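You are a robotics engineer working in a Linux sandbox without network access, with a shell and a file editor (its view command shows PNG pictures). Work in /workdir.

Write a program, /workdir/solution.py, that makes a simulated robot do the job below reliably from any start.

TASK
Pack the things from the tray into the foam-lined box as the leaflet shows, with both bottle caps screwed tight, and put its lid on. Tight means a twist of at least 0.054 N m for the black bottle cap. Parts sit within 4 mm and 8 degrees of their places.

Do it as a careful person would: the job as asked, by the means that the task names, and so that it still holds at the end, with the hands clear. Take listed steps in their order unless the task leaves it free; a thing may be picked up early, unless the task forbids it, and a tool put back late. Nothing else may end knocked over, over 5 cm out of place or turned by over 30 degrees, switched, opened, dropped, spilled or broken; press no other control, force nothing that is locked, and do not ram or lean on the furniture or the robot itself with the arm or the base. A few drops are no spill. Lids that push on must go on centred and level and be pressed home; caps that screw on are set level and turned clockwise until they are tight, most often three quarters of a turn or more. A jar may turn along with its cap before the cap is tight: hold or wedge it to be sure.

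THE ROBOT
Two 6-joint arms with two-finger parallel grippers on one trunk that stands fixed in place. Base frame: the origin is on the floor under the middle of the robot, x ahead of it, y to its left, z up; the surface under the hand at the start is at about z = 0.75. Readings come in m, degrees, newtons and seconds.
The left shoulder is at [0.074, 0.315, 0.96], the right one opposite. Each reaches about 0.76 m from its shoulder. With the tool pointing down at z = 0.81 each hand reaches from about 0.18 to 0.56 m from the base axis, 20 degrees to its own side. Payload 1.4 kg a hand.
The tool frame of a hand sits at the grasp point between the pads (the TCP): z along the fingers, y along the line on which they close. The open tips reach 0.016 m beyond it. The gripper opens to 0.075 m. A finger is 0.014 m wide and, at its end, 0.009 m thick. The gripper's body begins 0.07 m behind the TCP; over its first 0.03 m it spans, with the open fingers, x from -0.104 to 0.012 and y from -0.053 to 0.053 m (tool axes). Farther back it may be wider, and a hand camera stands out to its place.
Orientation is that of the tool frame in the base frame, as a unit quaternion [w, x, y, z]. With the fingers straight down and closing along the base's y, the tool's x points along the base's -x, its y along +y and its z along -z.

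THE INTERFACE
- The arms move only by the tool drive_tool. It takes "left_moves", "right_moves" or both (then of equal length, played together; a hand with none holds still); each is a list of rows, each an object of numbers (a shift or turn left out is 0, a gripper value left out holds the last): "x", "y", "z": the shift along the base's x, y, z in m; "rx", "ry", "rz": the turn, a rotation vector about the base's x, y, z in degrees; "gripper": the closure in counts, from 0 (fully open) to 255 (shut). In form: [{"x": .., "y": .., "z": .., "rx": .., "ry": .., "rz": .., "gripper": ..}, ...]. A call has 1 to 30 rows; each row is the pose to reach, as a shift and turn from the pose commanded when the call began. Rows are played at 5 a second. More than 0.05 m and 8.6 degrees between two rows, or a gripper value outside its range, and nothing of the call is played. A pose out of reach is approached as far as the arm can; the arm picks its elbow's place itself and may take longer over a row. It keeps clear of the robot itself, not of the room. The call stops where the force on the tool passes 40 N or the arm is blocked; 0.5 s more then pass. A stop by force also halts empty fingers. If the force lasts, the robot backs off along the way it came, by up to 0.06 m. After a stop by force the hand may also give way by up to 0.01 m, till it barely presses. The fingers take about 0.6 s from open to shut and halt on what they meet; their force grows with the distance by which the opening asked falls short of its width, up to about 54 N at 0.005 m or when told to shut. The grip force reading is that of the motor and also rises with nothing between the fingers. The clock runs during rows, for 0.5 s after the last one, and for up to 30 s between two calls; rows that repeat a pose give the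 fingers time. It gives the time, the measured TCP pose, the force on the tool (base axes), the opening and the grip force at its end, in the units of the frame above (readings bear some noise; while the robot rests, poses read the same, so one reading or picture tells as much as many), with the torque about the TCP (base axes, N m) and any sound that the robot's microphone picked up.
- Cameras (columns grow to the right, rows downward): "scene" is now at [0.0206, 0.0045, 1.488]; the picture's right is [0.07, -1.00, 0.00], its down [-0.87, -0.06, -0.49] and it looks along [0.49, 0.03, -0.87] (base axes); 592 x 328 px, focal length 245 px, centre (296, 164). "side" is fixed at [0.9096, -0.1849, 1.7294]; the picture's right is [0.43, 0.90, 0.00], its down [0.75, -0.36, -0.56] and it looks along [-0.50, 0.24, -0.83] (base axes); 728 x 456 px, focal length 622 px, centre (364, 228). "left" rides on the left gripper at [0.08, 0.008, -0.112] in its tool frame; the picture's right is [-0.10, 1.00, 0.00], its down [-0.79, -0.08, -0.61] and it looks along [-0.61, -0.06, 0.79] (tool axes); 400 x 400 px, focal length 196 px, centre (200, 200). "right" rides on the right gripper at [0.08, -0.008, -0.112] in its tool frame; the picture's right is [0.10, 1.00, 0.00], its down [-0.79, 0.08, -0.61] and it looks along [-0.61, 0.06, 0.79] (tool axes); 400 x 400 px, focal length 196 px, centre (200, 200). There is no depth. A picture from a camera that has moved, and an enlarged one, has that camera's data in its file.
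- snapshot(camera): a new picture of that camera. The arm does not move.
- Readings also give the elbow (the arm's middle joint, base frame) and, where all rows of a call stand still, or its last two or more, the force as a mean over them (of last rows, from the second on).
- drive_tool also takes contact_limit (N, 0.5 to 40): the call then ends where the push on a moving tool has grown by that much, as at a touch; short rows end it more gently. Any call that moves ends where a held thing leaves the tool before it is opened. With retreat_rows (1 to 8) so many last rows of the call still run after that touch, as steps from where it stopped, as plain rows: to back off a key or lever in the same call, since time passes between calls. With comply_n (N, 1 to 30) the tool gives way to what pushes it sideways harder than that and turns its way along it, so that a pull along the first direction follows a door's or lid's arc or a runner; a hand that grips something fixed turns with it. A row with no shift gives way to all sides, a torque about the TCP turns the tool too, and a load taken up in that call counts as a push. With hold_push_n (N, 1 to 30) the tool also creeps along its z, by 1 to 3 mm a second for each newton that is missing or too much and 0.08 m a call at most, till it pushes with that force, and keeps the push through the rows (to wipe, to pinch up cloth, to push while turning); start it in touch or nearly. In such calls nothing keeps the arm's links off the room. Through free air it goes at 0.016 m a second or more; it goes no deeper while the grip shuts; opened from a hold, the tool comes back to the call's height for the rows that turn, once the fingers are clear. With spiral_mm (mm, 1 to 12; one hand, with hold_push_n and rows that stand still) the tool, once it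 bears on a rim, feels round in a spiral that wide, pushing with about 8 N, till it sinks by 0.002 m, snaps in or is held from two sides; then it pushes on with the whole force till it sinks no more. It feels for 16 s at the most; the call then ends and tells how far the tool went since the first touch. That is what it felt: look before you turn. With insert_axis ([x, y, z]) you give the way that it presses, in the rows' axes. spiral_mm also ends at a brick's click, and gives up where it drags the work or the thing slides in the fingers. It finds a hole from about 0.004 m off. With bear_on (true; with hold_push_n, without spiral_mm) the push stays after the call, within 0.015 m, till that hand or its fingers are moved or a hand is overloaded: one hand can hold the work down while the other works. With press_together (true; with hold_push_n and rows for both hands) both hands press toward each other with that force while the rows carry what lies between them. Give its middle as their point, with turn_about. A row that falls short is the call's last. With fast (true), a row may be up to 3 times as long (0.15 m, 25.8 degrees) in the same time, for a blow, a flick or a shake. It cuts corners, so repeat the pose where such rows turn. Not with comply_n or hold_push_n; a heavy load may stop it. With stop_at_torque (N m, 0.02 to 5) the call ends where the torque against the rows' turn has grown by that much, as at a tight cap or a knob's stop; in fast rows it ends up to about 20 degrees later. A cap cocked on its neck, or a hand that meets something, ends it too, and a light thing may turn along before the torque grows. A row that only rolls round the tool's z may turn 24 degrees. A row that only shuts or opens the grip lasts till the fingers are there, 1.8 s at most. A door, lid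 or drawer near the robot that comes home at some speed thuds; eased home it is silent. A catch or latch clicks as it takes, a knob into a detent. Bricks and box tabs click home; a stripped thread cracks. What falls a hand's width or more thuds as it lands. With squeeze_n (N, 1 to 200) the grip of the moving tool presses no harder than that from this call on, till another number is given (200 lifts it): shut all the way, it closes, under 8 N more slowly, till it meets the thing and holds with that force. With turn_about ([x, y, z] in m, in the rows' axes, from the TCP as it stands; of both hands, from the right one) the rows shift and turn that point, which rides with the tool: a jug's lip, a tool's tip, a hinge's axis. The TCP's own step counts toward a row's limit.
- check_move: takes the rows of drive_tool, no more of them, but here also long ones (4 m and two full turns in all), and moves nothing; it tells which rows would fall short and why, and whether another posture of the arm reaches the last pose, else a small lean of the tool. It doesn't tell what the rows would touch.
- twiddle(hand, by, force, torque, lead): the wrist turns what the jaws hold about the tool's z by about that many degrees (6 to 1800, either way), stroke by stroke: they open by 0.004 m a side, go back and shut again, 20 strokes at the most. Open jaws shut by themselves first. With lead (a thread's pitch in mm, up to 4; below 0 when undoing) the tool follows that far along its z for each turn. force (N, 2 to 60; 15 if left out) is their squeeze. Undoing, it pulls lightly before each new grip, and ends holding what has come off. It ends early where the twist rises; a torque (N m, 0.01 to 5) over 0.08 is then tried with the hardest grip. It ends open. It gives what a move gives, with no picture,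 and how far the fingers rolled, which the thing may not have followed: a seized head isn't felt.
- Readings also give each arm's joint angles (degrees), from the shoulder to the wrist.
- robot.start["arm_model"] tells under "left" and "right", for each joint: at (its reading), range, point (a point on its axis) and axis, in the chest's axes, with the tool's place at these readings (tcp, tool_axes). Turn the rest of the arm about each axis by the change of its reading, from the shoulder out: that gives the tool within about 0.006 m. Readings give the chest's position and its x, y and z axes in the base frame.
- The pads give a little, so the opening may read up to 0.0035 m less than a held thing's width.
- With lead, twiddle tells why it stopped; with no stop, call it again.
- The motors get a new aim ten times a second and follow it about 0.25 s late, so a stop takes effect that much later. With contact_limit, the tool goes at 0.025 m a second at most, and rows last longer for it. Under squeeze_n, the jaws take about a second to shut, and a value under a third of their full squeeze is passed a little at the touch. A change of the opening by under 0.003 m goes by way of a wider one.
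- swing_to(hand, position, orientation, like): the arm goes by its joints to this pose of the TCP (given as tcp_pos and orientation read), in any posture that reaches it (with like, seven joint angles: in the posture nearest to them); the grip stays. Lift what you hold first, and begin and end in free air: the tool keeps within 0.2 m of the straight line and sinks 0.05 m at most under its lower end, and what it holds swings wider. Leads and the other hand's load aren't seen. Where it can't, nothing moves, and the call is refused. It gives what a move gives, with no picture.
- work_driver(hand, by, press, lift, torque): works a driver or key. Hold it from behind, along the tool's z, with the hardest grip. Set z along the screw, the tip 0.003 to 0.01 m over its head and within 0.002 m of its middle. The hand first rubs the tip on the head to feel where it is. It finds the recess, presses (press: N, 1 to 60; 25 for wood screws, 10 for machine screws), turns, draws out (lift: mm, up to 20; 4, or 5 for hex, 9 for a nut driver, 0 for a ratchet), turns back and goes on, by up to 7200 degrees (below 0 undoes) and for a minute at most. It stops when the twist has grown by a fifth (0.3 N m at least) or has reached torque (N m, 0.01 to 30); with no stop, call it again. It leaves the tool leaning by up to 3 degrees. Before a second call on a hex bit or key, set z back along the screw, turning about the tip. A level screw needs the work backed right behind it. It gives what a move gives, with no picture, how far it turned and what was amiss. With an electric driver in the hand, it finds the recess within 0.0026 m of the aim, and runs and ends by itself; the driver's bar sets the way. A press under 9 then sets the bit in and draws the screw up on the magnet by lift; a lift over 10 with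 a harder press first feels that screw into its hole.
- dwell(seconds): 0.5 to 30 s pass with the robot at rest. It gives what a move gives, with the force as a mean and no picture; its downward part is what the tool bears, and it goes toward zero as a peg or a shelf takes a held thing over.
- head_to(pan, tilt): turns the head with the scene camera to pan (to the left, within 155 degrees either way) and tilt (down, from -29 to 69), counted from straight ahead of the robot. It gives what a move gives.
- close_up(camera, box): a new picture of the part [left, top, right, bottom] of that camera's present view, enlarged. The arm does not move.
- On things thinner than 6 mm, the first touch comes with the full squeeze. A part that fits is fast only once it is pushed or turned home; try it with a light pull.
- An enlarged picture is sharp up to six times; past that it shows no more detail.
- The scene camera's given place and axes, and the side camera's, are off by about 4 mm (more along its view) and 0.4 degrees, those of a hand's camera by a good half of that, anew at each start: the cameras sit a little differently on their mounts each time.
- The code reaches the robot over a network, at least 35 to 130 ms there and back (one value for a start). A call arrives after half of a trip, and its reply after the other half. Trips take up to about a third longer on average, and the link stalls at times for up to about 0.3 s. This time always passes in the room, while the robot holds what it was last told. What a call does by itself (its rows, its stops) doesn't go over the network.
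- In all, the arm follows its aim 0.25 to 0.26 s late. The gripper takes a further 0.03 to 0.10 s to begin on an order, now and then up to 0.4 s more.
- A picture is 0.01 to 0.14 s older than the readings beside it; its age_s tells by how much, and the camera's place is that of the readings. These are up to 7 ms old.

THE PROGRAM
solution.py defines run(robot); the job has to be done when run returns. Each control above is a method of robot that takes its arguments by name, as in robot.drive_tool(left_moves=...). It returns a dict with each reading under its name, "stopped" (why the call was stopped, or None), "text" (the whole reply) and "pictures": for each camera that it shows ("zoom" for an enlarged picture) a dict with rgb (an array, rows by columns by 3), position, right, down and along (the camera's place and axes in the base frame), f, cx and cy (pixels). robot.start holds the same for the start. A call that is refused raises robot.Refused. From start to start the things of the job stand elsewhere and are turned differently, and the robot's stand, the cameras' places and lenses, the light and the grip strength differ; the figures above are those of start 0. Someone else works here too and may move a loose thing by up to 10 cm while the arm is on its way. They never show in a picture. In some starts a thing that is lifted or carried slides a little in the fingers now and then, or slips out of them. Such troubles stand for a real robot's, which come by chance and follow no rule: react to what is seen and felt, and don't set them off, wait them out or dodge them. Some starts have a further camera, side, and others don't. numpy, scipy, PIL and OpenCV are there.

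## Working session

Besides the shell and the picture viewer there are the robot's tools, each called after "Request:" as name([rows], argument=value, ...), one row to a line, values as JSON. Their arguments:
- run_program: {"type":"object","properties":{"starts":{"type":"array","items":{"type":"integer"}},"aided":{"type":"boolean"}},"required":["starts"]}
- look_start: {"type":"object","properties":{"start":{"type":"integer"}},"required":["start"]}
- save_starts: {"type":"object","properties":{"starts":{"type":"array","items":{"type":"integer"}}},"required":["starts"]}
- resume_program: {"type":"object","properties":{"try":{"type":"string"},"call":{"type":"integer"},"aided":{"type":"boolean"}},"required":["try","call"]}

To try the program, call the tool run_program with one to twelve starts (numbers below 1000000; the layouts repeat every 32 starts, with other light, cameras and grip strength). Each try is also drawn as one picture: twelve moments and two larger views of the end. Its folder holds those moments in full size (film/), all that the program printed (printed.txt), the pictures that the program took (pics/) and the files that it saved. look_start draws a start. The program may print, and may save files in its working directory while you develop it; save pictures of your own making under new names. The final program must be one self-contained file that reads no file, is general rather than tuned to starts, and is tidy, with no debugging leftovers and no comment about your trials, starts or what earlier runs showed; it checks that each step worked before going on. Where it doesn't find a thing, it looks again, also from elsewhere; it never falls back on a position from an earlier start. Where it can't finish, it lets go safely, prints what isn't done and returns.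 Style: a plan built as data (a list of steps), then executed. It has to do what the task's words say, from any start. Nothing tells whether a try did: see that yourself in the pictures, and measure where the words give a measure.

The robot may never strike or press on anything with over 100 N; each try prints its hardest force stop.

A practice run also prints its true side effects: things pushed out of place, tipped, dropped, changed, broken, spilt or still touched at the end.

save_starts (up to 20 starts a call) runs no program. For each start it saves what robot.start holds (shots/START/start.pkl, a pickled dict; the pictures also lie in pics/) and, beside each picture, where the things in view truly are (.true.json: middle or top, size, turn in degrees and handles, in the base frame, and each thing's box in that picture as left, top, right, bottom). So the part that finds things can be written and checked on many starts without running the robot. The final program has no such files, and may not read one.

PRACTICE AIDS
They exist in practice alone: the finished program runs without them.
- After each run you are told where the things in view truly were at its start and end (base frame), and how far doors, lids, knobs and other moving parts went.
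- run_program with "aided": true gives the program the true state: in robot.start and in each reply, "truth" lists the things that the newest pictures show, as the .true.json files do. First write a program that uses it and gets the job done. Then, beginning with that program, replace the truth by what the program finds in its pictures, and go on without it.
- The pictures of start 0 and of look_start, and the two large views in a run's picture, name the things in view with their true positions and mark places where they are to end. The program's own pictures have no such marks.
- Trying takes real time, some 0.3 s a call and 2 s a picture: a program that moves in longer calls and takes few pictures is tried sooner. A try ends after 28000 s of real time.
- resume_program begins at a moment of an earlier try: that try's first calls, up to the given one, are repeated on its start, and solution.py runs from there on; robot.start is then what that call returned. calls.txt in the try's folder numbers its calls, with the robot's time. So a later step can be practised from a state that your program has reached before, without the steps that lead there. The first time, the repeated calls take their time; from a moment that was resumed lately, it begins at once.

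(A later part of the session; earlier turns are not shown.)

```bash
cd /workdir; cat src/70_job.py
```

```text
# ---------------------------------------------------------------- what is where

CALIBRATION_ANGLES = [  # lean, sideways lean and roll of the tool, in degrees, for the left arm
    (15, 0, 0), (20, 12, -45), (15, -15, -90), (30, 15, -100), (35, -12, -30), (12, 18, 20), (30, -10, 60),
    (15, 12, 100), (8, -18, 85), (45, 0, 10)]
SURVEY_ANGLES = [(0, 0, 0), (10, 0, -90), (10, 0, 90), (25, 0, 0), (30, 0, -70), (30, 0, 70), (5, 0, -110),
                 (5, 0, 110), (40, 0, 20), (10, 0, -40), (10, 0, 40), (40, 0, -20)]
SURVEY_HEIGHTS = (0.87, 0.9, 0.93)
FACING = np.arange(-125, -54, 2.5) * DEG    # how the box may be turned, or its opposite
SURVEY_CHANGES = [(8, -12, 15), (0, 0, 0), (5, 12, -15)]  # so that each survey looks from elsewhere than the last
TABLE = shift(0.5, 0, TABLE_Z), [block(1500, 2500, -100, 0)]
TABLE_LOAD = shift(0.5, 0, TABLE_Z), [block(1500, 2500, 0, 80)]
ROBOT = np.eye(4), [block(326, 870, 0, 863), *(block(146, 120, 0, 1040, x=50, y=y) for y in (-300, 300))]
LEAFLET_SOLIDS = [block(400, 500, 0, 320, x=200, y=-250)]


@dataclass(eq=False)
class Part:
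    kind: str
    pose: np.ndarray
    place: str = None   # the name of its place in the box, once it is there
    turned: float = 0   # for a cap: how far it has been screwed on
    unread: bool = True  # whether its print has yet to tell which way round it is

    @property
    def shape(self):
        return SHAPES[self.kind]

    @property
    def body(self):
        return self.pose, self.shape.solids

    @property
    def corners(self):
        return apply(self.pose, self.shape.corners)

    def doubt(self, turns_deg, shifts_mm):
        """A spread about and along the base's axes."""
        return lever(inverse(self.pose) @ shift(*self.pose[:3, 3])) @ spread(turns_deg, shifts_mm)


def on_table(pose):
    return standing(*pose[:2, 3], TABLE_Z, yaw_of(pose))


class Bench:
    """The arms, and what is known of the things on the table."""

    def __init__(self, robot):
        self.robot = robot
        self.arms = {side: Arm(robot, side) for side in ('left', 'right')}
        self.box = self.tray = self.lid = None
        self.lid_place = None   # where the lid lay on the table
        self.false_boxes = []
        self.parts = []
        self.phantoms = []  # what was taken for a part and turned out to be none
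        self.surveys = 0
        self.leaflet_x = None   # the leaflet leans back from here, behind the box and on the right of the tray

    def holder(self):
        return next((arm for arm in self.arms.values() if arm.part), None)

    def holder_of(self, part):
        return next((arm for arm in self.arms.values() if arm.part is part), None)

    def loose(self, kind=None):
        """The parts that are neither packed nor held."""
        return [part for part in self.parts if kind in (None, part.kind) and not (part.place or self.holder_of(part))]

    def packed(self, place):
        return next((part for part in self.parts if part.place == place), None)

    def missing(self):
        """The kind of each part that has not been found."""
        wanted = Counter(place.kind for place in PLACES.values()) - Counter(part.kind for part in self.parts)
        return [kind for kind in COLOURS for _ in range(wanted[kind])]

    def leaflet(self):
        return shift(self.leaflet_x, self.tray[Y, 3] - 0.18, TABLE_Z) @ turn(Y, 25 * DEG), LEAFLET_SOLIDS

    def things(self, *without):
        """The box, the tray and the parts that no hand holds."""
        return [(self.box, box_shape().solids), (self.tray, TRAY_SOLIDS),
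                *(part.body for part in self.parts if part not in without and not self.holder_of(part))]

    def obstacles(self, *without):
        """All that is known to stand about."""
        return [TABLE, ROBOT] + ([] if self.tray is None else [self.leaflet(), *self.things(*without)])

    def blockers(self, *without):
        """All that is known to block a view."""
        return self.things(*without) + [arm.load for arm in self.arms.values() if arm.part not in (None, *without)]

    def screens(self):
        """What may hide a part that is held over the foam: the walls of the box and the parts in it."""
        return [(self.box, box_shape().solids[:4]), *(part.body for part in self.parts if part.place)]

    def surroundings(self):
        """The obstacles for long moves, which keep above whatever may stand on the table unseen."""
        return self.obstacles() + [TABLE_LOAD]

    def park(self, *arms):
        for arm in arms or self.arms.values():
            if abs(arm.joints - arm.rest).max() > 3 * DEG:
                arm.travel(arm.rest, self.surroundings())

    def call(self, arm):
        """Makes room for an arm."""
        self.park(*(other for other in self.arms.values() if other is not arm))
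        return arm

    # ------------------------------------------------------------ the box, the tray and the lid

    def overview(self, camera):
        self.park()
        return View(self.robot.snapshot(camera=camera)['pictures'][camera])

    def spot(self, shape, views, middle, reach, yaws, other_than=()):
        """Finds a large thing that stands level, within some reach of a point."""
        guesses = [guess for view in views for guess in sweep(shape, view, middle, reach, yaws, 4 * MM, 6)]
        fits = [refine(shape, guess, views, spread((0, 0, 5), (20, 20, 3)), 4 * MM) for guess in guesses]
        found = max(fits, key=lambda one: one.support * one.count / (one.count + 50)
                    - any(np.less(gap(one.pose, pose), (0.02, 10 * DEG)).all() for pose in other_than))
        LOG('spot', round(found.support, 2), found.count, found.pose[:3, 3], yaw_of(found.pose) / DEG)
        return found

    def prepare(self):
        """Finds the box and the tray with the fixed cameras, and calibrates both arms against the box."""
        shape, facings = box_shape(spacing=6), np.r_[FACING, FACING + np.pi]
        cameras = [camera for camera in ('scene', 'side') if camera in self.robot.start['pictures']]
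        views = {camera: self.overview(camera) for camera in cameras}
        boxes = {camera: self.spot(shape, [view], (0.42, -0.05, TABLE_Z), (0.25, 0.35), facings, self.false_boxes)
                 for camera, view in views.items()}
        camera, found = max(boxes.items(), key=lambda item: item[1].support)
        self.box = on_table(found.pose)
        self.leaflet_x = apply(self.box, BOX.corners)[:, X].max()
        trays = [self.spot(TRAY, [view], self.box[:3, 3] + [0.05, 0.33, 0], (0.15, 0.13), np.arange(-15, 16, 1.5) * DEG)
                 for view in views.values()]
        self.tray = on_table(max(trays, key=lambda tray: tray.support).pose)
        for side in ('right', 'left'):
            good = self.calibrate(self.arms[side])
            again = refine(shape, found.pose, [self.overview(camera)], spread(0.05, 0.3), 1 * MM)
            LOG('still', round(found.support, 2), round(again.support, 2))
            if again.support < found.support - 0.07:
                raise Lost('the box was moved')
            if not good:
                self.false_boxes = [self.box]
                raise Trouble(f'the {side} camera has not seen enough of the box')

    def look_about(self, arm, middle):
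        """Pictures from a hand's camera of what lies round a point."""
        points = grid(shift(*middle), (-0.18, 0.181), (-0.18, 0.181), 0.06).reshape(-1, 3)
        return self.tour(arm, points + [0, 0, 0.04], 3)

    def find_lid(self):
        """Finds the lid on the table: near its last place or, at first, on the right of the box."""
        middle = self.lid_place[:3, 3] if self.lid else self.box[:3, 3] - [0, 0.35, 0]
        views = self.look_about(self.arms['right'], middle)
        found = self.spot(LID, views, middle, (0.2, 0.2), np.arange(-180, 0, 2.5) * DEG)
        if found.support < 0.5:
            raise Trouble('the lid was not found')
        if not self.lid:
            self.lid = Part('lid', None)
            self.parts.append(self.lid)
        self.lid.pose = self.lid_place = on_table(found.pose)

    def follow_box(self):
        """Finds the box anew; tells whether it has been moved."""
        views = self.look_about(self.arms['left' if self.arms['right'].part else 'right'], self.box[:3, 3])
        yaws = yaw_of(self.box) + np.arange(-45, 46, 2.5) * DEG
        found = self.spot(self.box_edges(6), views, self.box[:3, 3], (0.14, 0.14), yaws)
        LOG('follow', D(self.box, found.pose))
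        if found.support < 0.5:
            raise Trouble('the box was not found')
        before = self.box
        self.move_box(on_table(found.pose))
        return gap(before, self.box)[0] > 0.008

    def box_edges(self, spacing):
        return box_shape(frozenset(part.place for part in self.parts), spacing)

    def move_box(self, pose):
        for part in self.parts:
            if part.place:
                part.pose = pose @ inverse(self.box) @ part.pose
        self.box = pose

    def fit_box(self, views, near, sigma):
        """The box's pose as it shows round a pose near which the hand is to work."""
        found = fit(self.box_edges(3), self.box, views, lever(inverse(self.box) @ near) @ sigma, self.blockers()[1:])
        LOG(' box', round(found.support, 2), found.count, D(near, found.pose @ inverse(self.box) @ near))
        [SHOW(view, box_shape(), found.pose) for view in views]  # dev
        if found.count > 25 and found.support < 0.6:
            raise Lost('the box is not where it was')
        return found.pose

    def check_box(self, views, near, sigma):
        self.move_box(self.fit_box(views, near, sigma))

    def calibrate(self, arm):
        """Learns how far an arm's readings are off, from pictures of the box; tells whether enough of them agree."""
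        self.call(arm).model = ArmModel(arm.side, arm.model.mount)
        mirror = np.array([1, 1, 1] if arm.side == 'left' else [1, -1, -1])
        points = apply(self.box, [(x * MM, y * MM, FOAM_TOP * MM) for x, y, *_ in POCKETS.values()])
        misfits = np.zeros(0)
        for angles in CALIBRATION_ANGLES:
            doubt = 1 / (1 + len(misfits))
            tool = arm.vantage(points, mirror * angles, 0.875 + 0.075 * doubt + np.array([0, 0.03, 0.06]),
                               self.surroundings(), 0.03 + 0.05 * doubt, (4 + 12 * doubt) * DEG)
            if tool is None:
                continue
            arm.travel(tool, self.surroundings(), opening=0, margin=0.03 + 0.03 * doubt)
            view = arm.look()
            found = align(box_shape(), self.box, view, int(15 + 45 * doubt))
            if found.support > 0.55:
                arm.model.learn(arm.joints, view.pose, found, self.box)
                misfits = arm.model.solve()
        LOG('cal', arm.side, misfits.round(1))
        return (misfits < 2).sum() >= 6

    # ------------------------------------------------------------ the parts

    def tour(self, arm, points, count):
        """Pictures from several sides that between them show the points."""
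        views, need = [], np.ones(len(points))
        for angles in np.array(SURVEY_ANGLES[:count]) + SURVEY_CHANGES[self.surveys % len(SURVEY_CHANGES)]:
            tool = self.call(arm).vantage(points, angles, SURVEY_HEIGHTS, self.surroundings(), 0.025, 4 * DEG, need)
            if tool is not None:
                arm.travel(tool, self.surroundings(), opening=0)
                views.append(arm.look())
                views[-1].blockers += [arm.load] if arm.part else []
                near = np.linalg.norm(points - views[-1].pose[:3, 3], axis=1) < 0.36
                need[views[-1].sees(points) & near] *= 0.35
        return views

    def ground(self, points):
        """The points, put on what lies under them."""
        heights = np.full(points.shape[:-1], TABLE_Z)
        for pose, half, height in ((self.tray, TRAY.high, TRAY_FLOOR), (self.lid.pose, LID.high, LID_TOP),
                                   (self.box, BOX.high, FOAM_TOP)):
            heights[(abs(apply(inverse(pose), points)) < half)[..., :2].all(-1)] = TABLE_Z + height * MM
        return np.concatenate([points[..., :2], heights[..., None]], -1)

    def survey(self):
        """Makes sure of the parts that are known and seeks the others: about the tray, then the box, then the lid."""
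        left, right = self.arms.values()
        self.surveys += 1
        area = self.tray, (-0.22, 0.33), (-0.19, 0.31)
        views = self.tour(left, grid(*area, 0.06).reshape(-1, 3) + [0.03, 0.03, 0.03], 12)
        self.place_tray(views)
        grey = tone_of(views, grid(self.tray, (-0.16, 0.16), (-0.14, 0.14), 0.01), 'tray')
        self.seek(left, views, grey, area, [(self.box, BOX.solids)])
        if self.missing():
            area = self.box, (-0.22, 0.22), (-0.2, 0.2)
            views = self.tour(left, grid(*area, 0.06).reshape(-1, 3) + [0, 0, 0.03], 9)
            self.seek(left, views, grey, area, [(self.box, box_shape().solids)])
        if self.missing() or any(part is not self.lid and part.pose[Y, 3] < self.box[Y, 3] for part in self.loose()):
            area = self.lid.pose, (-0.25, 0.25), (-0.2, 0.2)
            views = self.tour(right, grid(*area, 0.06).reshape(-1, 3) + [0, 0, 0.03], 9)
            top = grid(self.lid.pose @ shift(z=LID_TOP * MM), (-0.13, 0.13), (-0.09, 0.09), 0.01)
            self.seek(right, views, tone_of(views, top, 'white'), area, [(self.box, BOX.solids)])
        self.phantoms = []
        if self.missing():
            raise Trouble('not found: ' + ', '.join(self.missing()))

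    def place_tray(self, views):
        fits, sigma = [], spread((0.1, 0.1, 1.5), (12, 12, 1))
        for x, y in ((0, 0), (0.035, 0), (-0.035, 0), (0, 0.035), (0, -0.035), (0.07, 0), (-0.07, 0)):
            fits.append(fit(TRAY, self.tray @ shift(x, y), views, sigma, self.blockers()[2:]))
            LOG('tray', round(fits[-1].support, 2), fits[-1].count, D(self.tray, fits[-1].pose))
            if fits[-1].support > 0.72:
                break
        self.tray = on_table(max(fits, key=lambda found: found.support).pose)

    def seek(self, arm, views, grey, area, known):
        """Forgets the loose parts that the views show to be gone, and adds the missing ones that they show."""
        for part in self.loose():
            found = self.glance(part, [view for view in views if Search.distance(view, part.pose[:3, 3]) < 0.4])
            if found.count > 60 and found.support < 0.45:
                LOG('gone', part.kind, found.support, found.count)
                self.forget(part)
        if not self.missing():
            return
        search = Search(views, grey, self.ground(grid(*area, SEARCH_CELL)))
        for body in known + [part.body for part in self.parts if not self.holder_of(part)]:
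            search.exclude(*body)
        for sure in (True, False, False):
            for kind in self.missing():
                mark, pose = search.best(kind, False, self.phantoms)
                if mark < 0.8 and not sure:
                    mark, pose = max((mark, pose), search.best(kind, True, self.phantoms), key=lambda one: one[0])
                LOG('seek', kind, sure, round(mark, 2), pose[:3, 3], pose[2, 2].round(1))
                part = Part(kind, pose)
                if mark > 0.8 if sure else mark > 0.6 and self.confirm(arm, part):
                    self.parts.append(part)
                    search.exclude(*part.body)

    def circle(self, arm, part, directions=(UP,)):
        """Gives enlarged pictures of a part, from one side after another."""
        for angles in SURVEY_ANGLES:
            tool = self.call(arm).vantage(part.corners, angles, SURVEY_HEIGHTS, self.surroundings(), 0.025, 4 * DEG,
                                          directions=directions)
            if tool is not None:
                arm.travel(tool, self.surroundings())
                yield arm.look(part.corners, 0.02)

    def study(self, arm, part):
        return list(itertools.islice(self.circle(arm, part), 3))

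    def confirm(self, arm, part):
        """Whether pictures from close by, each judged by itself, show a part that may be there."""
        views = self.study(arm, part)
        part.pose = self.locate(part, views, (1, 1, 4), (3, 3, 1)).pose
        fits = [self.locate(part, [view], (0.5, 0.5, 1.5), (1.5, 1.5, 1)) for view in views]
        LOG('confirm', part.kind, [(round(float(found.support), 2), found.count) for found in fits], part.pose[:3, 3])
        needed = 0.45 if part.pose[Z, Z] > 0.7 else 0.5
        if sum((found.support - needed) * found.count for found in fits) > 0:
            return True
        self.phantoms.append(part)
        return False

    def read_print(self, part):
        """Tells a square part's front from its side, and a lying carton's top from its foot, by where it is printed."""
        size, part.unread = body_size(part.kind), False
        flips = [np.eye(4)] + [shift(z=size[Z]) @ turn(Y, np.pi)] * int(part.kind in CARTONS and part.pose[Z, Z] < 0.7)
        ways = [flip @ turn(Z, yaw) for flip in flips for yaw in [0] + [np.pi / 2] * int(size[X] == size[Y])]
        if len(ways) == 1:
            return
        arm, marks = self.arms['left' if part.pose[Y, 3] > self.box[Y, 3] else 'right'], np.zeros(len(ways))
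        for view in self.circle(arm, part, unit(np.r_[part.pose[:3, :2].T, -part.pose[:3, :2].T] + 1.1 * UP)):
            found = self.glance(part, [view])
            if found.support > 0.4:
                marks += [sum(print_shown(size, found.pose @ way @ turn(Z, yaw), view, self.blockers(part))
                              for yaw in (0, np.pi)) for way in ways]
            LOG(' print', part.kind, round(found.support, 2), marks)
            SHOW(view, part.shape, found.pose)
            if np.ptp(np.sort(marks)[-2:]) > 2.5:
                break
        part.pose = part.pose @ ways[marks.argmax()]

    def locate(self, part, views, turns_deg, shifts_mm):
        """Fits a resting part in some views, given how far off its pose may be."""
        return fit(part.shape, part.pose, views, part.doubt(turns_deg, shifts_mm), self.blockers(part))

    def glance(self, part, views):
        return refine(part.shape, part.pose, views, part.doubt((0.3, 0.3, 1.5), (2, 2, 1)), 2 * MM, self.blockers(part))

    def sight(self, arm, part, turns_deg, shifts_mm, border=0.01):
        """Looks at a part where it rests and brings its pose up to date, unless it is hidden."""
        view = arm.look(part.corners, border)
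        found = self.locate(part, [view], turns_deg, shifts_mm)
        LOG(' sight', round(found.support, 2), found.count, D(part.pose, found.pose))
        SHOW(view, part.shape, found.pose)
        if found.support > 0.36 and found.count > 15:
            part.pose = found.pose
        elif found.count > 30:
            self.forget(part)
            raise Lost(f'the {part.kind} is not where it was')

    def forget(self, part):
        """Leaves a part to be sought anew."""
        if part is not self.lid and not part.place:
            self.parts.remove(part)

    def check_around(self, arm):
        """Makes sure that the things under a hand, which it must keep clear of, have not been moved."""
        view = arm.look()
        found = refine(self.box_edges(4), self.box, [view], spread(0.5, 3), 3 * MM, self.blockers()[1:])
        LOG(' around box', round(found.support, 2), found.count)
        if found.count > 100 and found.support < 0.4:
            raise Lost('the box is not where it was')
        for part in self.loose():
            if np.linalg.norm(part.pose[:2, 3] - arm.tool[:2, 3]) < 0.2:
                found = self.glance(part, [view])
                if found.count > 25 and found.support < 0.45:
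                    wide = found.support  # dev
                    found = self.locate(part, [arm.look(part.corners, 0.02)], (0.5, 0.5, 3), (3, 3, 2))
                    LOG(' around', part.kind, round(wide, 2), round(found.support, 2), found.count)
                    if found.count > 25 and found.support < 0.33:
                        self.forget(part)
                        raise Lost(f'the {part.kind} is not where it was')
```

```bash
cd /workdir; ls runs | tail -14; grep -n -i "thread" runs/040_start226/log.txt | head -60; cat src/62_find.py
```

```text
039_start157
039_start219
040_start220
040_start221
040_start222
040_start223
040_start224
040_start225
040_start226
040_start227
040_start228
040_start229
040_start230
040_start231
31:[84 187s 48c] seek thread True 0.99 [0.478 0.258 0.754] 1.0
284:[668 1385s 381c]  around thread 0.39 0.69 70
335:[756 1495s 390c]  around thread 0.21 0.67 106
364:[810 1557s 396c]  around thread 0.28 0.73 116
372:[826 1580s 398c]  around thread 0.18 0.77 55
433:[930 1716s 411c]  around thread 0.17 0.76 63
459:[965 1763s 419c]  around thread 0.25 0.9 74
469:[979 1776s 420c]  around thread 0.24 0.66 129
476:[994 1800s 422c]  around thread 0.21 0.47 129
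516:[1053 1876s 437c]  around thread 0.34 0.63 106
524:[1069 1901s 439c]  around thread 0.33 0.63 73
564:[1132 1990s 452c]  around thread 0.23 0.51 106
610:[1202 2076s 458c]  around thread 0.43 0.67 74
632:[1239 2129s 461c]  print thread 0.4 [-0.78  0.  ]
633:[1241 2133s 461c]  print thread 0.33 [-0.78  0.  ]
634:[1244 2140s 461c]  print thread 0.21 [-0.78  0.  ]
635:[1246 2144s 462c]  print thread 0.49 [-1.201  0.   ]
636:[1248 2148s 462c]  print thread 0.18 [-1.201  0.   ]
637:[1250 2154s 462c]  print thread 0.33 [-1.201  0.   ]
638:[1253 2161s 462c]  print thread 0.25 [-1.201  0.   ]
639:[1256 2170s 462c]  print thread 0.5 [-0.598  0.   ]
640:[1258 2174s 462c]  print thread 0.62 [0.012 0.   ]
641:[1260 2178s 462c]  print thread 0.22 [0.012 0.   ]
642:[1262 2183s 463c]  print thread 0.45 [-0.511  0.   ]
643:[1264 2187s 463c]  print thread 0.41 [-1.216  0.   ]
644:[1264 2187s 466c] thread thread left rest cost 9.3 slant 15 tilt 0 [ 1.553  0.    35.796] [ 0. -1.  0.]
657:[1286 2217s 470c] thread thread right rest cost 7.2 slant 15 tilt -0 [-1.553  0.    35.796] [0. 1. 0.]
672:[1315 2260s 473c] thread thread right final cost 4.2 slant 0 tilt -0 [ 0.  0. 45.] [0. 1. 0.]
688:[1342 2294s 475c]  seated thread 0.91 0.69 29 [-0.2 -0.2 -0.8 | -0.3 -0.3 -0.4] [-0.5 0.5 6.6 | 1.5 -4.1 -0.2]
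739:[1412 2401s 485c]  inspect thread 0.87 109 [-1.0 0.4 1.1 | 0.1 0.0 -0.5]
# ---------------------------------------------------------------- finding parts

# Brightness, red over green and yellow over blue, as logarithms against the tray's grey; then the brightness's spread.
PAINTS = {
    'teal': (-0.45, -0.65, -0.3, 0.4), 'brown': (-0.8, 0.33, 0.3, 0.3), 'blue': (-0.25, -0.33, -0.72, 0.45),
    'pink': (0, 0.34, 0.14, 0.45), 'orange': (-0.25, 0.47, 0.95, 0.4), 'red': (-0.5, 0.78, 0.45, 0.35),
    'green': (-0.25, -0.22, 0.3, 0.35), 'yellow': (0, 0.12, 0.88, 0.45), 'purple': (-0.1, 0.21, -0.25, 0.45),
    'beige': (-0.05, 0.17, 0.38, 0.45), 'black': (-1, 0, 0, 0.3), 'white': (0.5, 0, 0.04, 0.2),
    'tray': (0, 0, 0, 0.2), 'table': (-0.27, 0.21, 0.73, 0.25)}
COLOURS = {
    'battery': ['blue'], 'teal bottle': ['teal'], 'red reel': ['red'], 'cotton buds': ['purple'], 'soap': ['pink'],
    'charger': ['orange'], 'green tube': ['green'], 'plasters': ['yellow'], 'thread': ['beige'],
    'brown bottle': ['brown'], 'adaptor': ['black'], 'heater': ['white'], 'white reel': ['patterned'],
    'white tube': ['patterned'], 'cap': ['black']}
OPPONENTS = np.array([[1, 1, 1], [3, -3, 0], [1.5, 1.5, -3]]) / 3
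SEARCH_CELL = 4 * MM
SLICES = np.array([10, 30, 45, 62]) * MM   # heights over the ground at which colours are sought


def tones(view):
    return cv2.transform(np.log(cv2.GaussianBlur(view.rgb.astype(np.float32), (0, 0), 0.8) + 8), OPPONENTS)


def tone_of(views, points, paint):
    """How grey shows in the views, judged by a surface of a known paint."""
    points = points.reshape(-1, 3)
    seen = np.concatenate([sample(tones(view), view.project(points)[None])[0][view.sees(points)] for view in views])
    return np.median(seen, 0) - PAINTS[paint][:3]


def paint_maps(view, grey):
    """For each paint, how likely each pixel is to show it."""
    image, maps = tones(view) - np.float32(grey), {}
    for name, (*tone, scatter) in PAINTS.items():
        sigma = np.r_[scatter, 0.04 + 0.17 * np.abs(tone[1:]) + 0.04 * np.hypot(*tone[1:])]
        strain = cv2.transform(np.square((image - np.float32(tone)) / np.float32(sigma)), np.ones((1, 3)))
        maps[name] = (1 + strain / 8) ** -6
    total = sum(maps.values()) + 0.01
    maps = {name: likelihood / total for name, likelihood in maps.items()}
    detail = cv2.GaussianBlur(abs(image[..., 0] - cv2.GaussianBlur(image[..., 0], (0, 0), 1.5)), (0, 0), 3)
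    maps['patterned'] = (maps['black'] + maps['tray'] + maps['white']) * detail ** 2 / (detail ** 2 + 0.025 ** 2)
    return maps


def print_shown(size, pose, view, blockers):
    """How clearly a view shows print high on a body's front; negative if that is blank, and zero if it is hidden."""
    width, depth, height = size
    face, details = pose @ shift(y=-depth / 2) @ turn(X, np.pi / 2), []
    facing = unit((inverse(face) @ view.pose)[:3, 3])[Z]
    for bottom in (height - 0.02, 0.005):
        band = grid(face, (-0.33 * width, 0.33 * width), (bottom, bottom + 0.015), 0.3 * MM)
        if facing < 0.2 or not view.sees(band.reshape(-1, 3), blockers, -1 * MM).all():
            return 0
        image = sample(view.contrast.mean(2), view.project(band))
        details.append(abs(image - cv2.GaussianBlur(image, (0, 0), 5)).mean())
    return np.log(details[0] / details[1]) - 0.85


class Search:
    """Seeks parts in a set of views, over a grid of points on which they may rest."""

    def __init__(self, views, grey, ground):
        self.views, self.ground = views, ground
        self.edges = [edge_maps(view.contrast, 1.2) for view in views]
        self.paints = [paint_maps(view, grey) for view in views]
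        self.slices = [ground.reshape(-1, 3) + [0, 0, height] for height in SLICES]
        self.open = [[view.sees(points) / self.distance(view, points) ** 2 for view in views] for points in self.slices]
        self.known, self.room = [], np.ones(ground.shape[:2])
        solid = cv2.GaussianBlur(np.maximum(self.votes(['table'], 0), ground[..., Z] > TABLE_Z + 1 * MM), (0, 0), 2)
        self.solid = np.minimum(maximum_filter(solid, 17) / 0.4, 1)

    @staticmethod
    def distance(view, points):
        return np.linalg.norm(points - view.pose[:3, 3], axis=-1)

    def exclude(self, pose, solids):
        """Takes a known thing, and what it hides, out of the search."""
        self.known.append((pose, solids))
        for points, weights in zip(self.slices, self.open):
            local = apply(inverse(pose), points)
            for view, weight in zip(self.views, weights):
                weight[hidden(local, apply(inverse(pose), view.pose[:3, 3])[0], solids, 2 * MM)] = 0
        for solid in solids:
            outside = abs(apply(inverse(pose), self.ground + [0, 0, SLICES[0]]) - solid.middle) - solid.half
            self.room = np.minimum(self.room, np.linalg.norm(np.maximum(outside, 0), axis=2))

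    def colour(self, paints, i, points):
        pixels = self.views[i].project(points)
        return sum(sample(self.paints[i][paint], pixels) for paint in paints)

    def votes(self, paints, layer):
        """For each ground point, how far the views agree on these paints in one of the slices."""
        points = self.slices[layer].reshape(self.ground.shape)
        weights = np.reshape(self.open[layer], (-1, *self.room.shape))
        return sum(weight * self.colour(paints, i, points) for i, weight in enumerate(weights)) / (weights.sum(0) + 15)

    def spots(self, kind, height):
        """The ground points over which the kind's colours stand out up to some height, best first."""
        blur = np.linalg.norm(SHAPES[kind].size[:2]) / SEARCH_CELL / 6
        votes = np.mean([self.votes(COLOURS[kind], layer) for layer in np.flatnonzero(SLICES < height)], 0)
        votes = cv2.GaussianBlur(votes, (0, 0), blur) - cv2.GaussianBlur(votes, (0, 0), 5 + 2 * blur)
        return [self.ground[j, i] for j, i in peaks(votes * self.solid * np.minimum(self.room / 0.022, 1), 10, 7)]

    def scan(self, kind, spot, posture, turns):
        """The likeliest poses of a part near a spot, in one posture."""
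        shape = SHAPES[kind]
        reach = 3 + int(np.linalg.norm(shape.size) / 0.022)
        steps = np.arange(-reach, reach + 1) * 3 * MM
        offsets = np.array([(x, y, 0) for x in steps for y in steps])[:, None]
        yaws = np.linspace(0, turns * np.pi, 1 + int(turns * (6 + np.linalg.norm(shape.size) / 0.009)), endpoint=False)
        poses, scores = shift(*spot) @ turn(Z, yaws) @ posture, np.zeros((len(yaws), len(offsets)))
        for i in self.nearest(spot, 5):
            view = self.views[i]
            for k, pose in enumerate(poses):
                edges = visible_edges(shape, pose, view)
                points, along, worth = (column[::1 + len(edges[0]) // 50] for column in edges)
                if len(points) > 5:
                    layers = direction_bins(edge_geometry(points, along, pose, view)[1])
                    x, y = view.project(apply(pose, points) + offsets).round().astype(int).clip(0, len(view.rgb) - 1).T
                    scores[k] += worth @ self.edges[i][layers[:, None], y, x] / (worth.sum() + 5)
                    inner = apply(pose, 0.7 * points[::3] + 0.3 * shape.middle)
                    scores[k] += 0.15 * self.colour(COLOURS[kind], i, inner + offsets).mean(1)
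        best = peaks(scores.reshape(-1, len(steps), len(steps)), 2, 3)
        return [shift(steps[a], steps[b]) @ poses[k] for k, a, b in best]

    def nearest(self, spot, count):
        """The views that show the most around a spot."""
        points = spot + np.array([(x, y, z) for x in (-0.01, 0.01) for y in (-0.01, 0.01) for z in (0.015, 0.045)])
        worth = np.array([view.sees(points, self.known).sum() / self.distance(view, spot) for view in self.views])
        return [i for i in np.argsort(-worth)[:count] if worth[i] > 0]

    def judge(self, kind, pose, tilt):
        """Fits a part near a pose and gives a mark for its edges and colours."""
        shape, chosen = SHAPES[kind], self.nearest(pose[:3, 3], 7)
        sigma = lever(inverse(pose) @ shift(*pose[:3, 3])) @ spread((tilt, tilt, 6), (4, 4, 0.7 + tilt / 3))
        found = refine(shape, pose, [self.views[i] for i in chosen], sigma, 3 * MM, self.known)
        inner, colours = apply(found.pose, 0.7 * shape.points[::5] + 0.3 * shape.middle), [np.zeros(5)]
        for i in chosen:
            colours.append(self.colour(COLOURS[kind], i, inner[None])[0][self.views[i].sees(inner, self.known)])
        overlap = -clearance(shape.solids, found.pose, self.known, 0.001)[0]
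        return (found.support * found.count / (found.count + 15) + 0.3 * np.concatenate(colours).mean()
                - (overlap > 0.004)), found.pose

    def best(self, kind, lying, phantoms):
        """The mark and the pose of the likeliest part of a kind, other than the phantoms."""
        shape, found = SHAPES[kind], []
        turns = 0 if kind == 'cap' and not lying else 1 + lying

        def around(spot, stances):
            for stance in stances:
                for guess in self.scan(kind, spot, stance, turns):
                    mark, pose = self.judge(kind, guess, 3 if lying else 0.1)
                    false = any(other.kind == kind and gap(other.pose, pose)[0] < 0.008 for other in phantoms)
                    found.append((mark - false, pose, spot[Z], stance))
            return max(found, key=lambda one: one[0])

        for count, spot in enumerate(self.spots(kind, 0.02 if lying else shape.size[Z])):
            mark, pose, level, stance = around(spot, postures(shape)[1:] if lying else [np.eye(4)])
            if mark > 0.8 - 0.01 * count:
                break
        return around(np.r_[apply(pose, shape.middle)[0, :2], level], [stance])[:2]
```

```bash
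cd /workdir; cat src/30_cat.py; cat harness.py; cat sf.py; cat src/99_dev.py
```

```text
# ---------------------------------------------------------------- the kit

FOAM_TOP, POCKET_FLOOR, BOX_TOP, TRAY_FLOOR, LID_TOP = 30, 10, 90, 4, 28
POCKETS = {  # middle and size in the box's frame; round ones have no depth
    'left battery': (-77, 61, 105, 25), 'soap': (0, 61, 36, 22), 'right battery': (77, 61, 105, 25),
    'adaptor': (-98, 5, 62, 32), 'heater': (-33, 5, 52, 29), 'charger': (15.5, 5, 29, 29),
    'white reel': (58, 5, 40, 20), 'red reel': (107, 5, 40, 20),
    'plasters': (-105, -55, 42, 20), 'white tube': (-58, -55, 24, 0), 'brown bottle': (-18, -55, 26, 26),
    'teal bottle': (18, -55, 26, 26), 'green tube': (56, -55, 24, 0), 'cotton buds': (90, -55, 20, 28),
    'thread': (119, -55, 22, 22)}


@dataclass(frozen=True)
class Place:
    """Where a part goes in the box's frame, with the heights of its foot as it enters and once it is in."""
    kind: str
    x: float
    y: float
    mouth: float
    floor: float


PLACES = {name: Place(name.removeprefix('left ').removeprefix('right '), *np.array([x, y, FOAM_TOP, POCKET_FLOOR]) * MM)
          for name, (x, y, *_) in POCKETS.items()}
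PLACES |= {f'{colour} cap': Place('cap', *np.array([*POCKETS[f'{colour} bottle'][:2], 72, 66]) * MM)
           for colour in ('teal', 'brown')}
PLACES['lid'] = Place('lid', 0, 0, BOX_TOP * MM, 65 * MM)


@cache
def box_shape(filled=(), spacing=4.0):
    edges = outline(oblong(276, 196, BOX_TOP)) + outline(oblong(270, 190, BOX_TOP))
    for name, (x, y, width, depth) in POCKETS.items():
        edges += outline(oblong(18, 8, FOAM_TOP + 0.3, x, y + (depth or width) / 2 + 7))
        if name not in filled:
            edges += outline(oblong(width, depth, FOAM_TOP, x, y) if depth else ring(width, FOAM_TOP, x, y, 16))
    walls = [block(276, 3, 0, BOX_TOP, y=y) for y in (-96.5, 96.5)]
    walls += [block(3, 196, 0, BOX_TOP, x=x) for x in (-136.5, 136.5)]
    return Shape(walls + [block(270, 190, 0, FOAM_TOP)], edges, spacing, bare=False)


def rounded(width, depth, z, radius):
    return [(x + radius * np.cos(a), y + radius * np.sin(a), z)
            for k, (x, y, _) in enumerate(oblong(width - 2 * radius, depth - 2 * radius, z))
            for a in np.linspace(k - 2, k - 1, 4) * np.pi / 2]


TRAY = Shape([Solid(rounded(337, 297, 0, 14) + rounded(340, 300, 10, 14))], spacing=6)
TRAY_SOLIDS = [block(340, 300, 0, TRAY_FLOOR), *(block(340, 4, 0, 11, y=y) for y in (-148, 148)),
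               *(block(4, 300, 0, 11, x=x) for x in (-168, 168))]
LID = Shape([block(285, 205, 0, LID_TOP), block(44, 14, 24, 46, radius=3)], outline(oblong(72, 26, 29)), 4)
BOX = Shape([block(276, 196, 0, BOX_TOP)])


def bottle():
    return Shape([block(24, 24, 0, 52, radius=3.8), drum(12.9, 51, 63, 0.7)],
                 outline(ring(8.8, 63)) + labels(16.2, 25.3, 45.6, 24))


def plug(width, depth, height, radius, marks=()):
    prongs = [block(1.4, 6.3, height - 1, height + 16, x=x) for x in (-6.4, 6.4)]
    return Shape([block(width, depth, 0, height, radius=radius)] + prongs, marks)


def reel():
    flanges = [block(38, 18, z, z + 5, radius=1.6) for z in (0, 49)]
    plugs = [block(13.6, 8, 52, 60, x=x, radius=1) for x in (-9, 9)]
    return Shape(flanges + [block(35, 15, 0, 54, radius=3)] + plugs)


def tube():
    shoulder, crimp = np.array(ring(21.7, 17)), np.array(ring(20, 76)) * [1.5, 0.065, 1]
    cap, levels = drum(21.7, 0, 17), [shoulder + share * (crimp - shoulder) for share in (0, 0.4, 0.7, 1)]
    return Shape([cap, *(Solid(np.vstack(pair)) for pair in zip(levels, levels[1:]))],
                 [*cap.edges(), *Solid(np.vstack([shoulder, crimp])).edges()], bare=False)


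def battery():
    panels = labels(16.8, 2.6, 63, 104, np.pi / 2)
    return Shape([block(103, 23, 0, 66, radius=2.4)], labels(66.4, 24.5, 61.2, 23) + panels)


def carton(width, depth, height):
    return Shape([block(width, depth, 0, height)])


SLITS = [edge for k in range(4) for edge in labels(28.4, 22.1 + 6.3 * k, 24.2 + 6.3 * k, 27)]
SHAPES = {
    'teal bottle': bottle(), 'brown bottle': bottle(), 'cap': Shape([drum(20.2, 0, 13), drum(20.8, 12.2, 18.2)]),
    'soap': carton(34, 20, 56), 'battery': battery(),
    'charger': plug(27, 27, 40, 2.6), 'heater': plug(50, 27, 56, 7, SLITS), 'adaptor': plug(60, 30, 46, 2.7),
    'red reel': reel(), 'white reel': reel(), 'green tube': tube(), 'white tube': tube(),
    'thread': carton(20, 20, 46), 'cotton buds': carton(18, 26, 72), 'plasters': carton(40, 18, 50), 'lid': LID}
CARTONS = ('soap', 'thread', 'cotton buds', 'plasters')
PRINTED = (*CARTONS, 'teal bottle', 'brown bottle')

WIDEST = 0.075
PADS = np.array([0, 0, 0.01])   # where the fingers bear on a part, in the tool's frame


@cache
def hand_solids(opening_mm, travel_mm=0):
    """The fingers and the body of a hand, in the tool's frame, with the room that each finger sweeps as it closes."""
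    steps = [(16.3, 4.7, -7, 9), (4.7, -10.5, -31.5, 11), (-10.5, -33, -50, 18.5), (-33, -48, -79, 23)]
    fingers = [block(8 - back, thick + travel_mm, upper, lower,
                     x=(8 + back) / 2, y=side * (opening_mm + thick - travel_mm) / 2)
               for lower, upper, back, thick in steps for side in (-1, 1)]
    roots = block(116, opening_mm + 48, -70, -48, x=-46)
    return fingers + [roots, block(116, 108, -105, -68, x=-46), block(70, 70, -200, -105, x=-44),
                      block(100, 40, -138, -108, x=50)]


import sys,pickle,time,traceback,os
sys.path.insert(0,'/workdir')
os.environ.setdefault('OMP_NUM_THREADS','1');os.environ.setdefault('OPENBLAS_NUM_THREADS','1')
import numpy as np,cv2
cv2.setNumThreads(1)
import kit
from kit import *
np.set_printoptions(precision=3,suppress=True,linewidth=220)
class Rec:
    """Wraps the robot; appends every call and reply to rec.pkl (pictures stay in pics/)."""
    def __init__(s,robot):
        s._r=robot;s.start=robot.start;s.Refused=robot.Refused;s.n=0;s.t=0;s.last=robot.start
        with open('rec.pkl','wb') as f: pickle.dump((0,'start',{},strip(robot.start)),f)
    def __getattr__(s,name):
        if name.startswith('_'): raise AttributeError(name)
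        def call(**k):
            r=getattr(s._r,name)(**k);s.n+=1;s.t=r.get('t',s.t);s.last=r
            with open('rec.pkl','ab') as f: pickle.dump((s.n,name,k,strip(r)),f)
            return r
        return call
def strip(r):
    r=dict(r)
    if r.get('pictures'): r['pictures']={c:{k:v for k,v in p.items() if k!='rgb'} for c,p in r['pictures'].items()}
    return r
def setup(robot):
    R=Rec(robot);open('log.txt','w').close();open('views.pkl','wb').close()
    def LOG(*w):
        with open('log.txt','a') as f: print('[%d %.0fs %.0fc]'%(R.n,R.t,time.process_time()),*w,file=f)
    kit.LOG=LOG
    look=kit.Arm.look
    def logged(s,*a,**k):
        v=look(s,*a,**k);v.n=R.n
        with open('views.pkl','ab') as f: pickle.dump(dict(n=R.n,side=s.side,tag=getattr(R,'__dict__').get('tag'),pose=v.pose,tool=s.tool,opening=s.opening,joints=s.joints,f=v.focal,c=v.centre),f)
        return v
    kit.Arm.look=logged
    return R,LOG
def save(job,name):
    r=job.robot;job.robot=None
    for a in job.arms.values(): a.robot=None
    pickle.dump(job,open(name,'wb'))
    job.robot=r
    for a in job.arms.values(): a.robot=r
def SHOW(view,shape,pose):
    with open('fits.pkl','ab') as f: pickle.dump((getattr(view,'n',0),next((k for k,s in SHAPES.items() if s is shape),'box'),pose),f)
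kit.SHOW=SHOW
KIND={'brown bath':'brown bottle','teal mouth':'teal bottle','blue trave':'battery','pink soap ':'soap','black trav':'adaptor','white mat ':'heater','orange cub':'charger','white cabl':'white reel','red cable ':'red reel','white show':'white tube','green hand':'green tube','yellow pla':'plasters','purple cot':'cotton buds','beige thre':'thread'}
def truthparts(T):
    out=[]
    for t in T:
        k=KIND.get(t['name'][:10])
        if k is None: continue
        p=standing(*t['centre'][:2],t['foot_top_z'][0],t['yaw']*DEG)
        out.append(Part(k,p@postures(SHAPES[k])[1] if t['tilt']>45 else p))
    return out
def load(name,R):
    job=pickle.load(open(name,'rb'));job.robot=R
    for a in job.arms.values(): a.robot=R
    return job
def drops(R,LOG,kinds):
    """Test of the recovery: lets go of the first part of each of these kinds on the way up."""
    rng=np.random.default_rng(int(abs(R.start['left_tcp_pos'][0])*1e6));rise=kit.Arm.rise;pick=kit.Packer.pick;todo=list(kinds)
    def picking(job,arm,part,leg):
        arm.drop=part.kind in todo
        return pick(job,arm,part,leg)
    def rising(arm):
        if arm.part and getattr(arm,'drop',False):
            arm.drop=False;todo.remove(arm.part.kind);h=rng.uniform(.025,.07);LOG('DROP',arm.part.kind,round(h,3))
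            tool=arm.tool;arm.column(tool,h,0.01);arm.grip(arm.opening+.006);arm.grip(0,30)
            arm.column(tool,LIFT);arm.settle(arm.above(tool,LIFT),0.004);return
        return rise(arm)
    kit.Arm.rise=rising;kit.Packer.pick=picking
def full(robot,resume=None,first=0,faults=0):
    R,LOG=setup(robot)
    if faults:
        rng=np.random.default_rng(int(abs(R.start['left_tcp_pos'][1])*1e6))
        kinds=faults if isinstance(faults,list) else list(rng.choice(list(COLOURS),faults,replace=False))
        LOG('FAULTS',kinds);drops(R,LOG,kinds)
    attempt=kit.attempt;count=[first]
    def logged(job,title,*actions):
        R.tag=title[:14];LOG('==',title,len(actions))
        try: ok=attempt(job,title,*actions)
        except Exception:
            LOG('CRASH',traceback.format_exc()[-900:]);raise
        if ok and title!='let go':
            count[0]+=1;save(job,f'job{count[0]}.pkl');LOG('saved',count[0])
        return ok
    kit.attempt=logged
    if resume:
        job=load(resume,R);kit.Job=lambda robot:job;kit.PLAN=kit.PLAN[first:]
    kit.run(R)
"""sf.py run n0 n1 [size]: the program's pictures with their fits drawn in"""
from dev import *
run=sys.argv[1];run=[d for d in sorted(os.listdir('runs')) if d.startswith(run)][0]
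ns=set()
for a in sys.argv[2].split(','):
    a=list(map(int,a.split('-')));ns|=set(range(a[0],a[-1]+1))
size=int(sys.argv[3]) if len(sys.argv)>3 else 400
F=loadall(f'runs/{run}/fits.pkl');ims=[];lab=[];B=box_shape()
for v in views(run,ns=ns):
    k=size/v.rgb.shape[1];im=cv2.resize(v.rgb,(size,size),interpolation=cv2.INTER_AREA if k<1 else cv2.INTER_CUBIC)
    for n,kind,pose in F:
        if n==v.n:
            sh=B if kind=='box' else SHAPES[kind];p,a,w=visible_edges(sh,pose,v)
            for u in (v.project(apply(pose,p)) if len(p) else []):
                x,y=((u+.5)*k).astype(int);im[y:y+1+(size>450),x:x+1+(size>450)]=(0,255,255) if kind=='box' else (255,255,0)
    ims.append(im);lab.append(f'{v.n} {v.tag}')
mont(ims,min(len(ims),1600//size),'v/a.png',lab)
def LOG(*words):
    pass


def SHOW(*words):
    pass


def D(a, b):
    step = to_step(inverse(a) @ b)
    return '[%.1f %.1f %.1f | %.1f %.1f %.1f]' % (*step[3:] / MM, *step[:3] / DEG)


def TEXT(text):
    return [line for line in text.split('\n') if not line.startswith(('left_', 'right_', 'chest', 't:', 'right joints', 'left joints'))]


def WHERE(trouble):
    import traceback
    return '<'.join(f'{f.name}:{f.lineno}' for f in traceback.extract_tb(trouble.__traceback__)[::-1][:5])
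```

```bash
cd /workdir; python sf.py 040_start226 1239-1264 400
```

```text
(no output)
```

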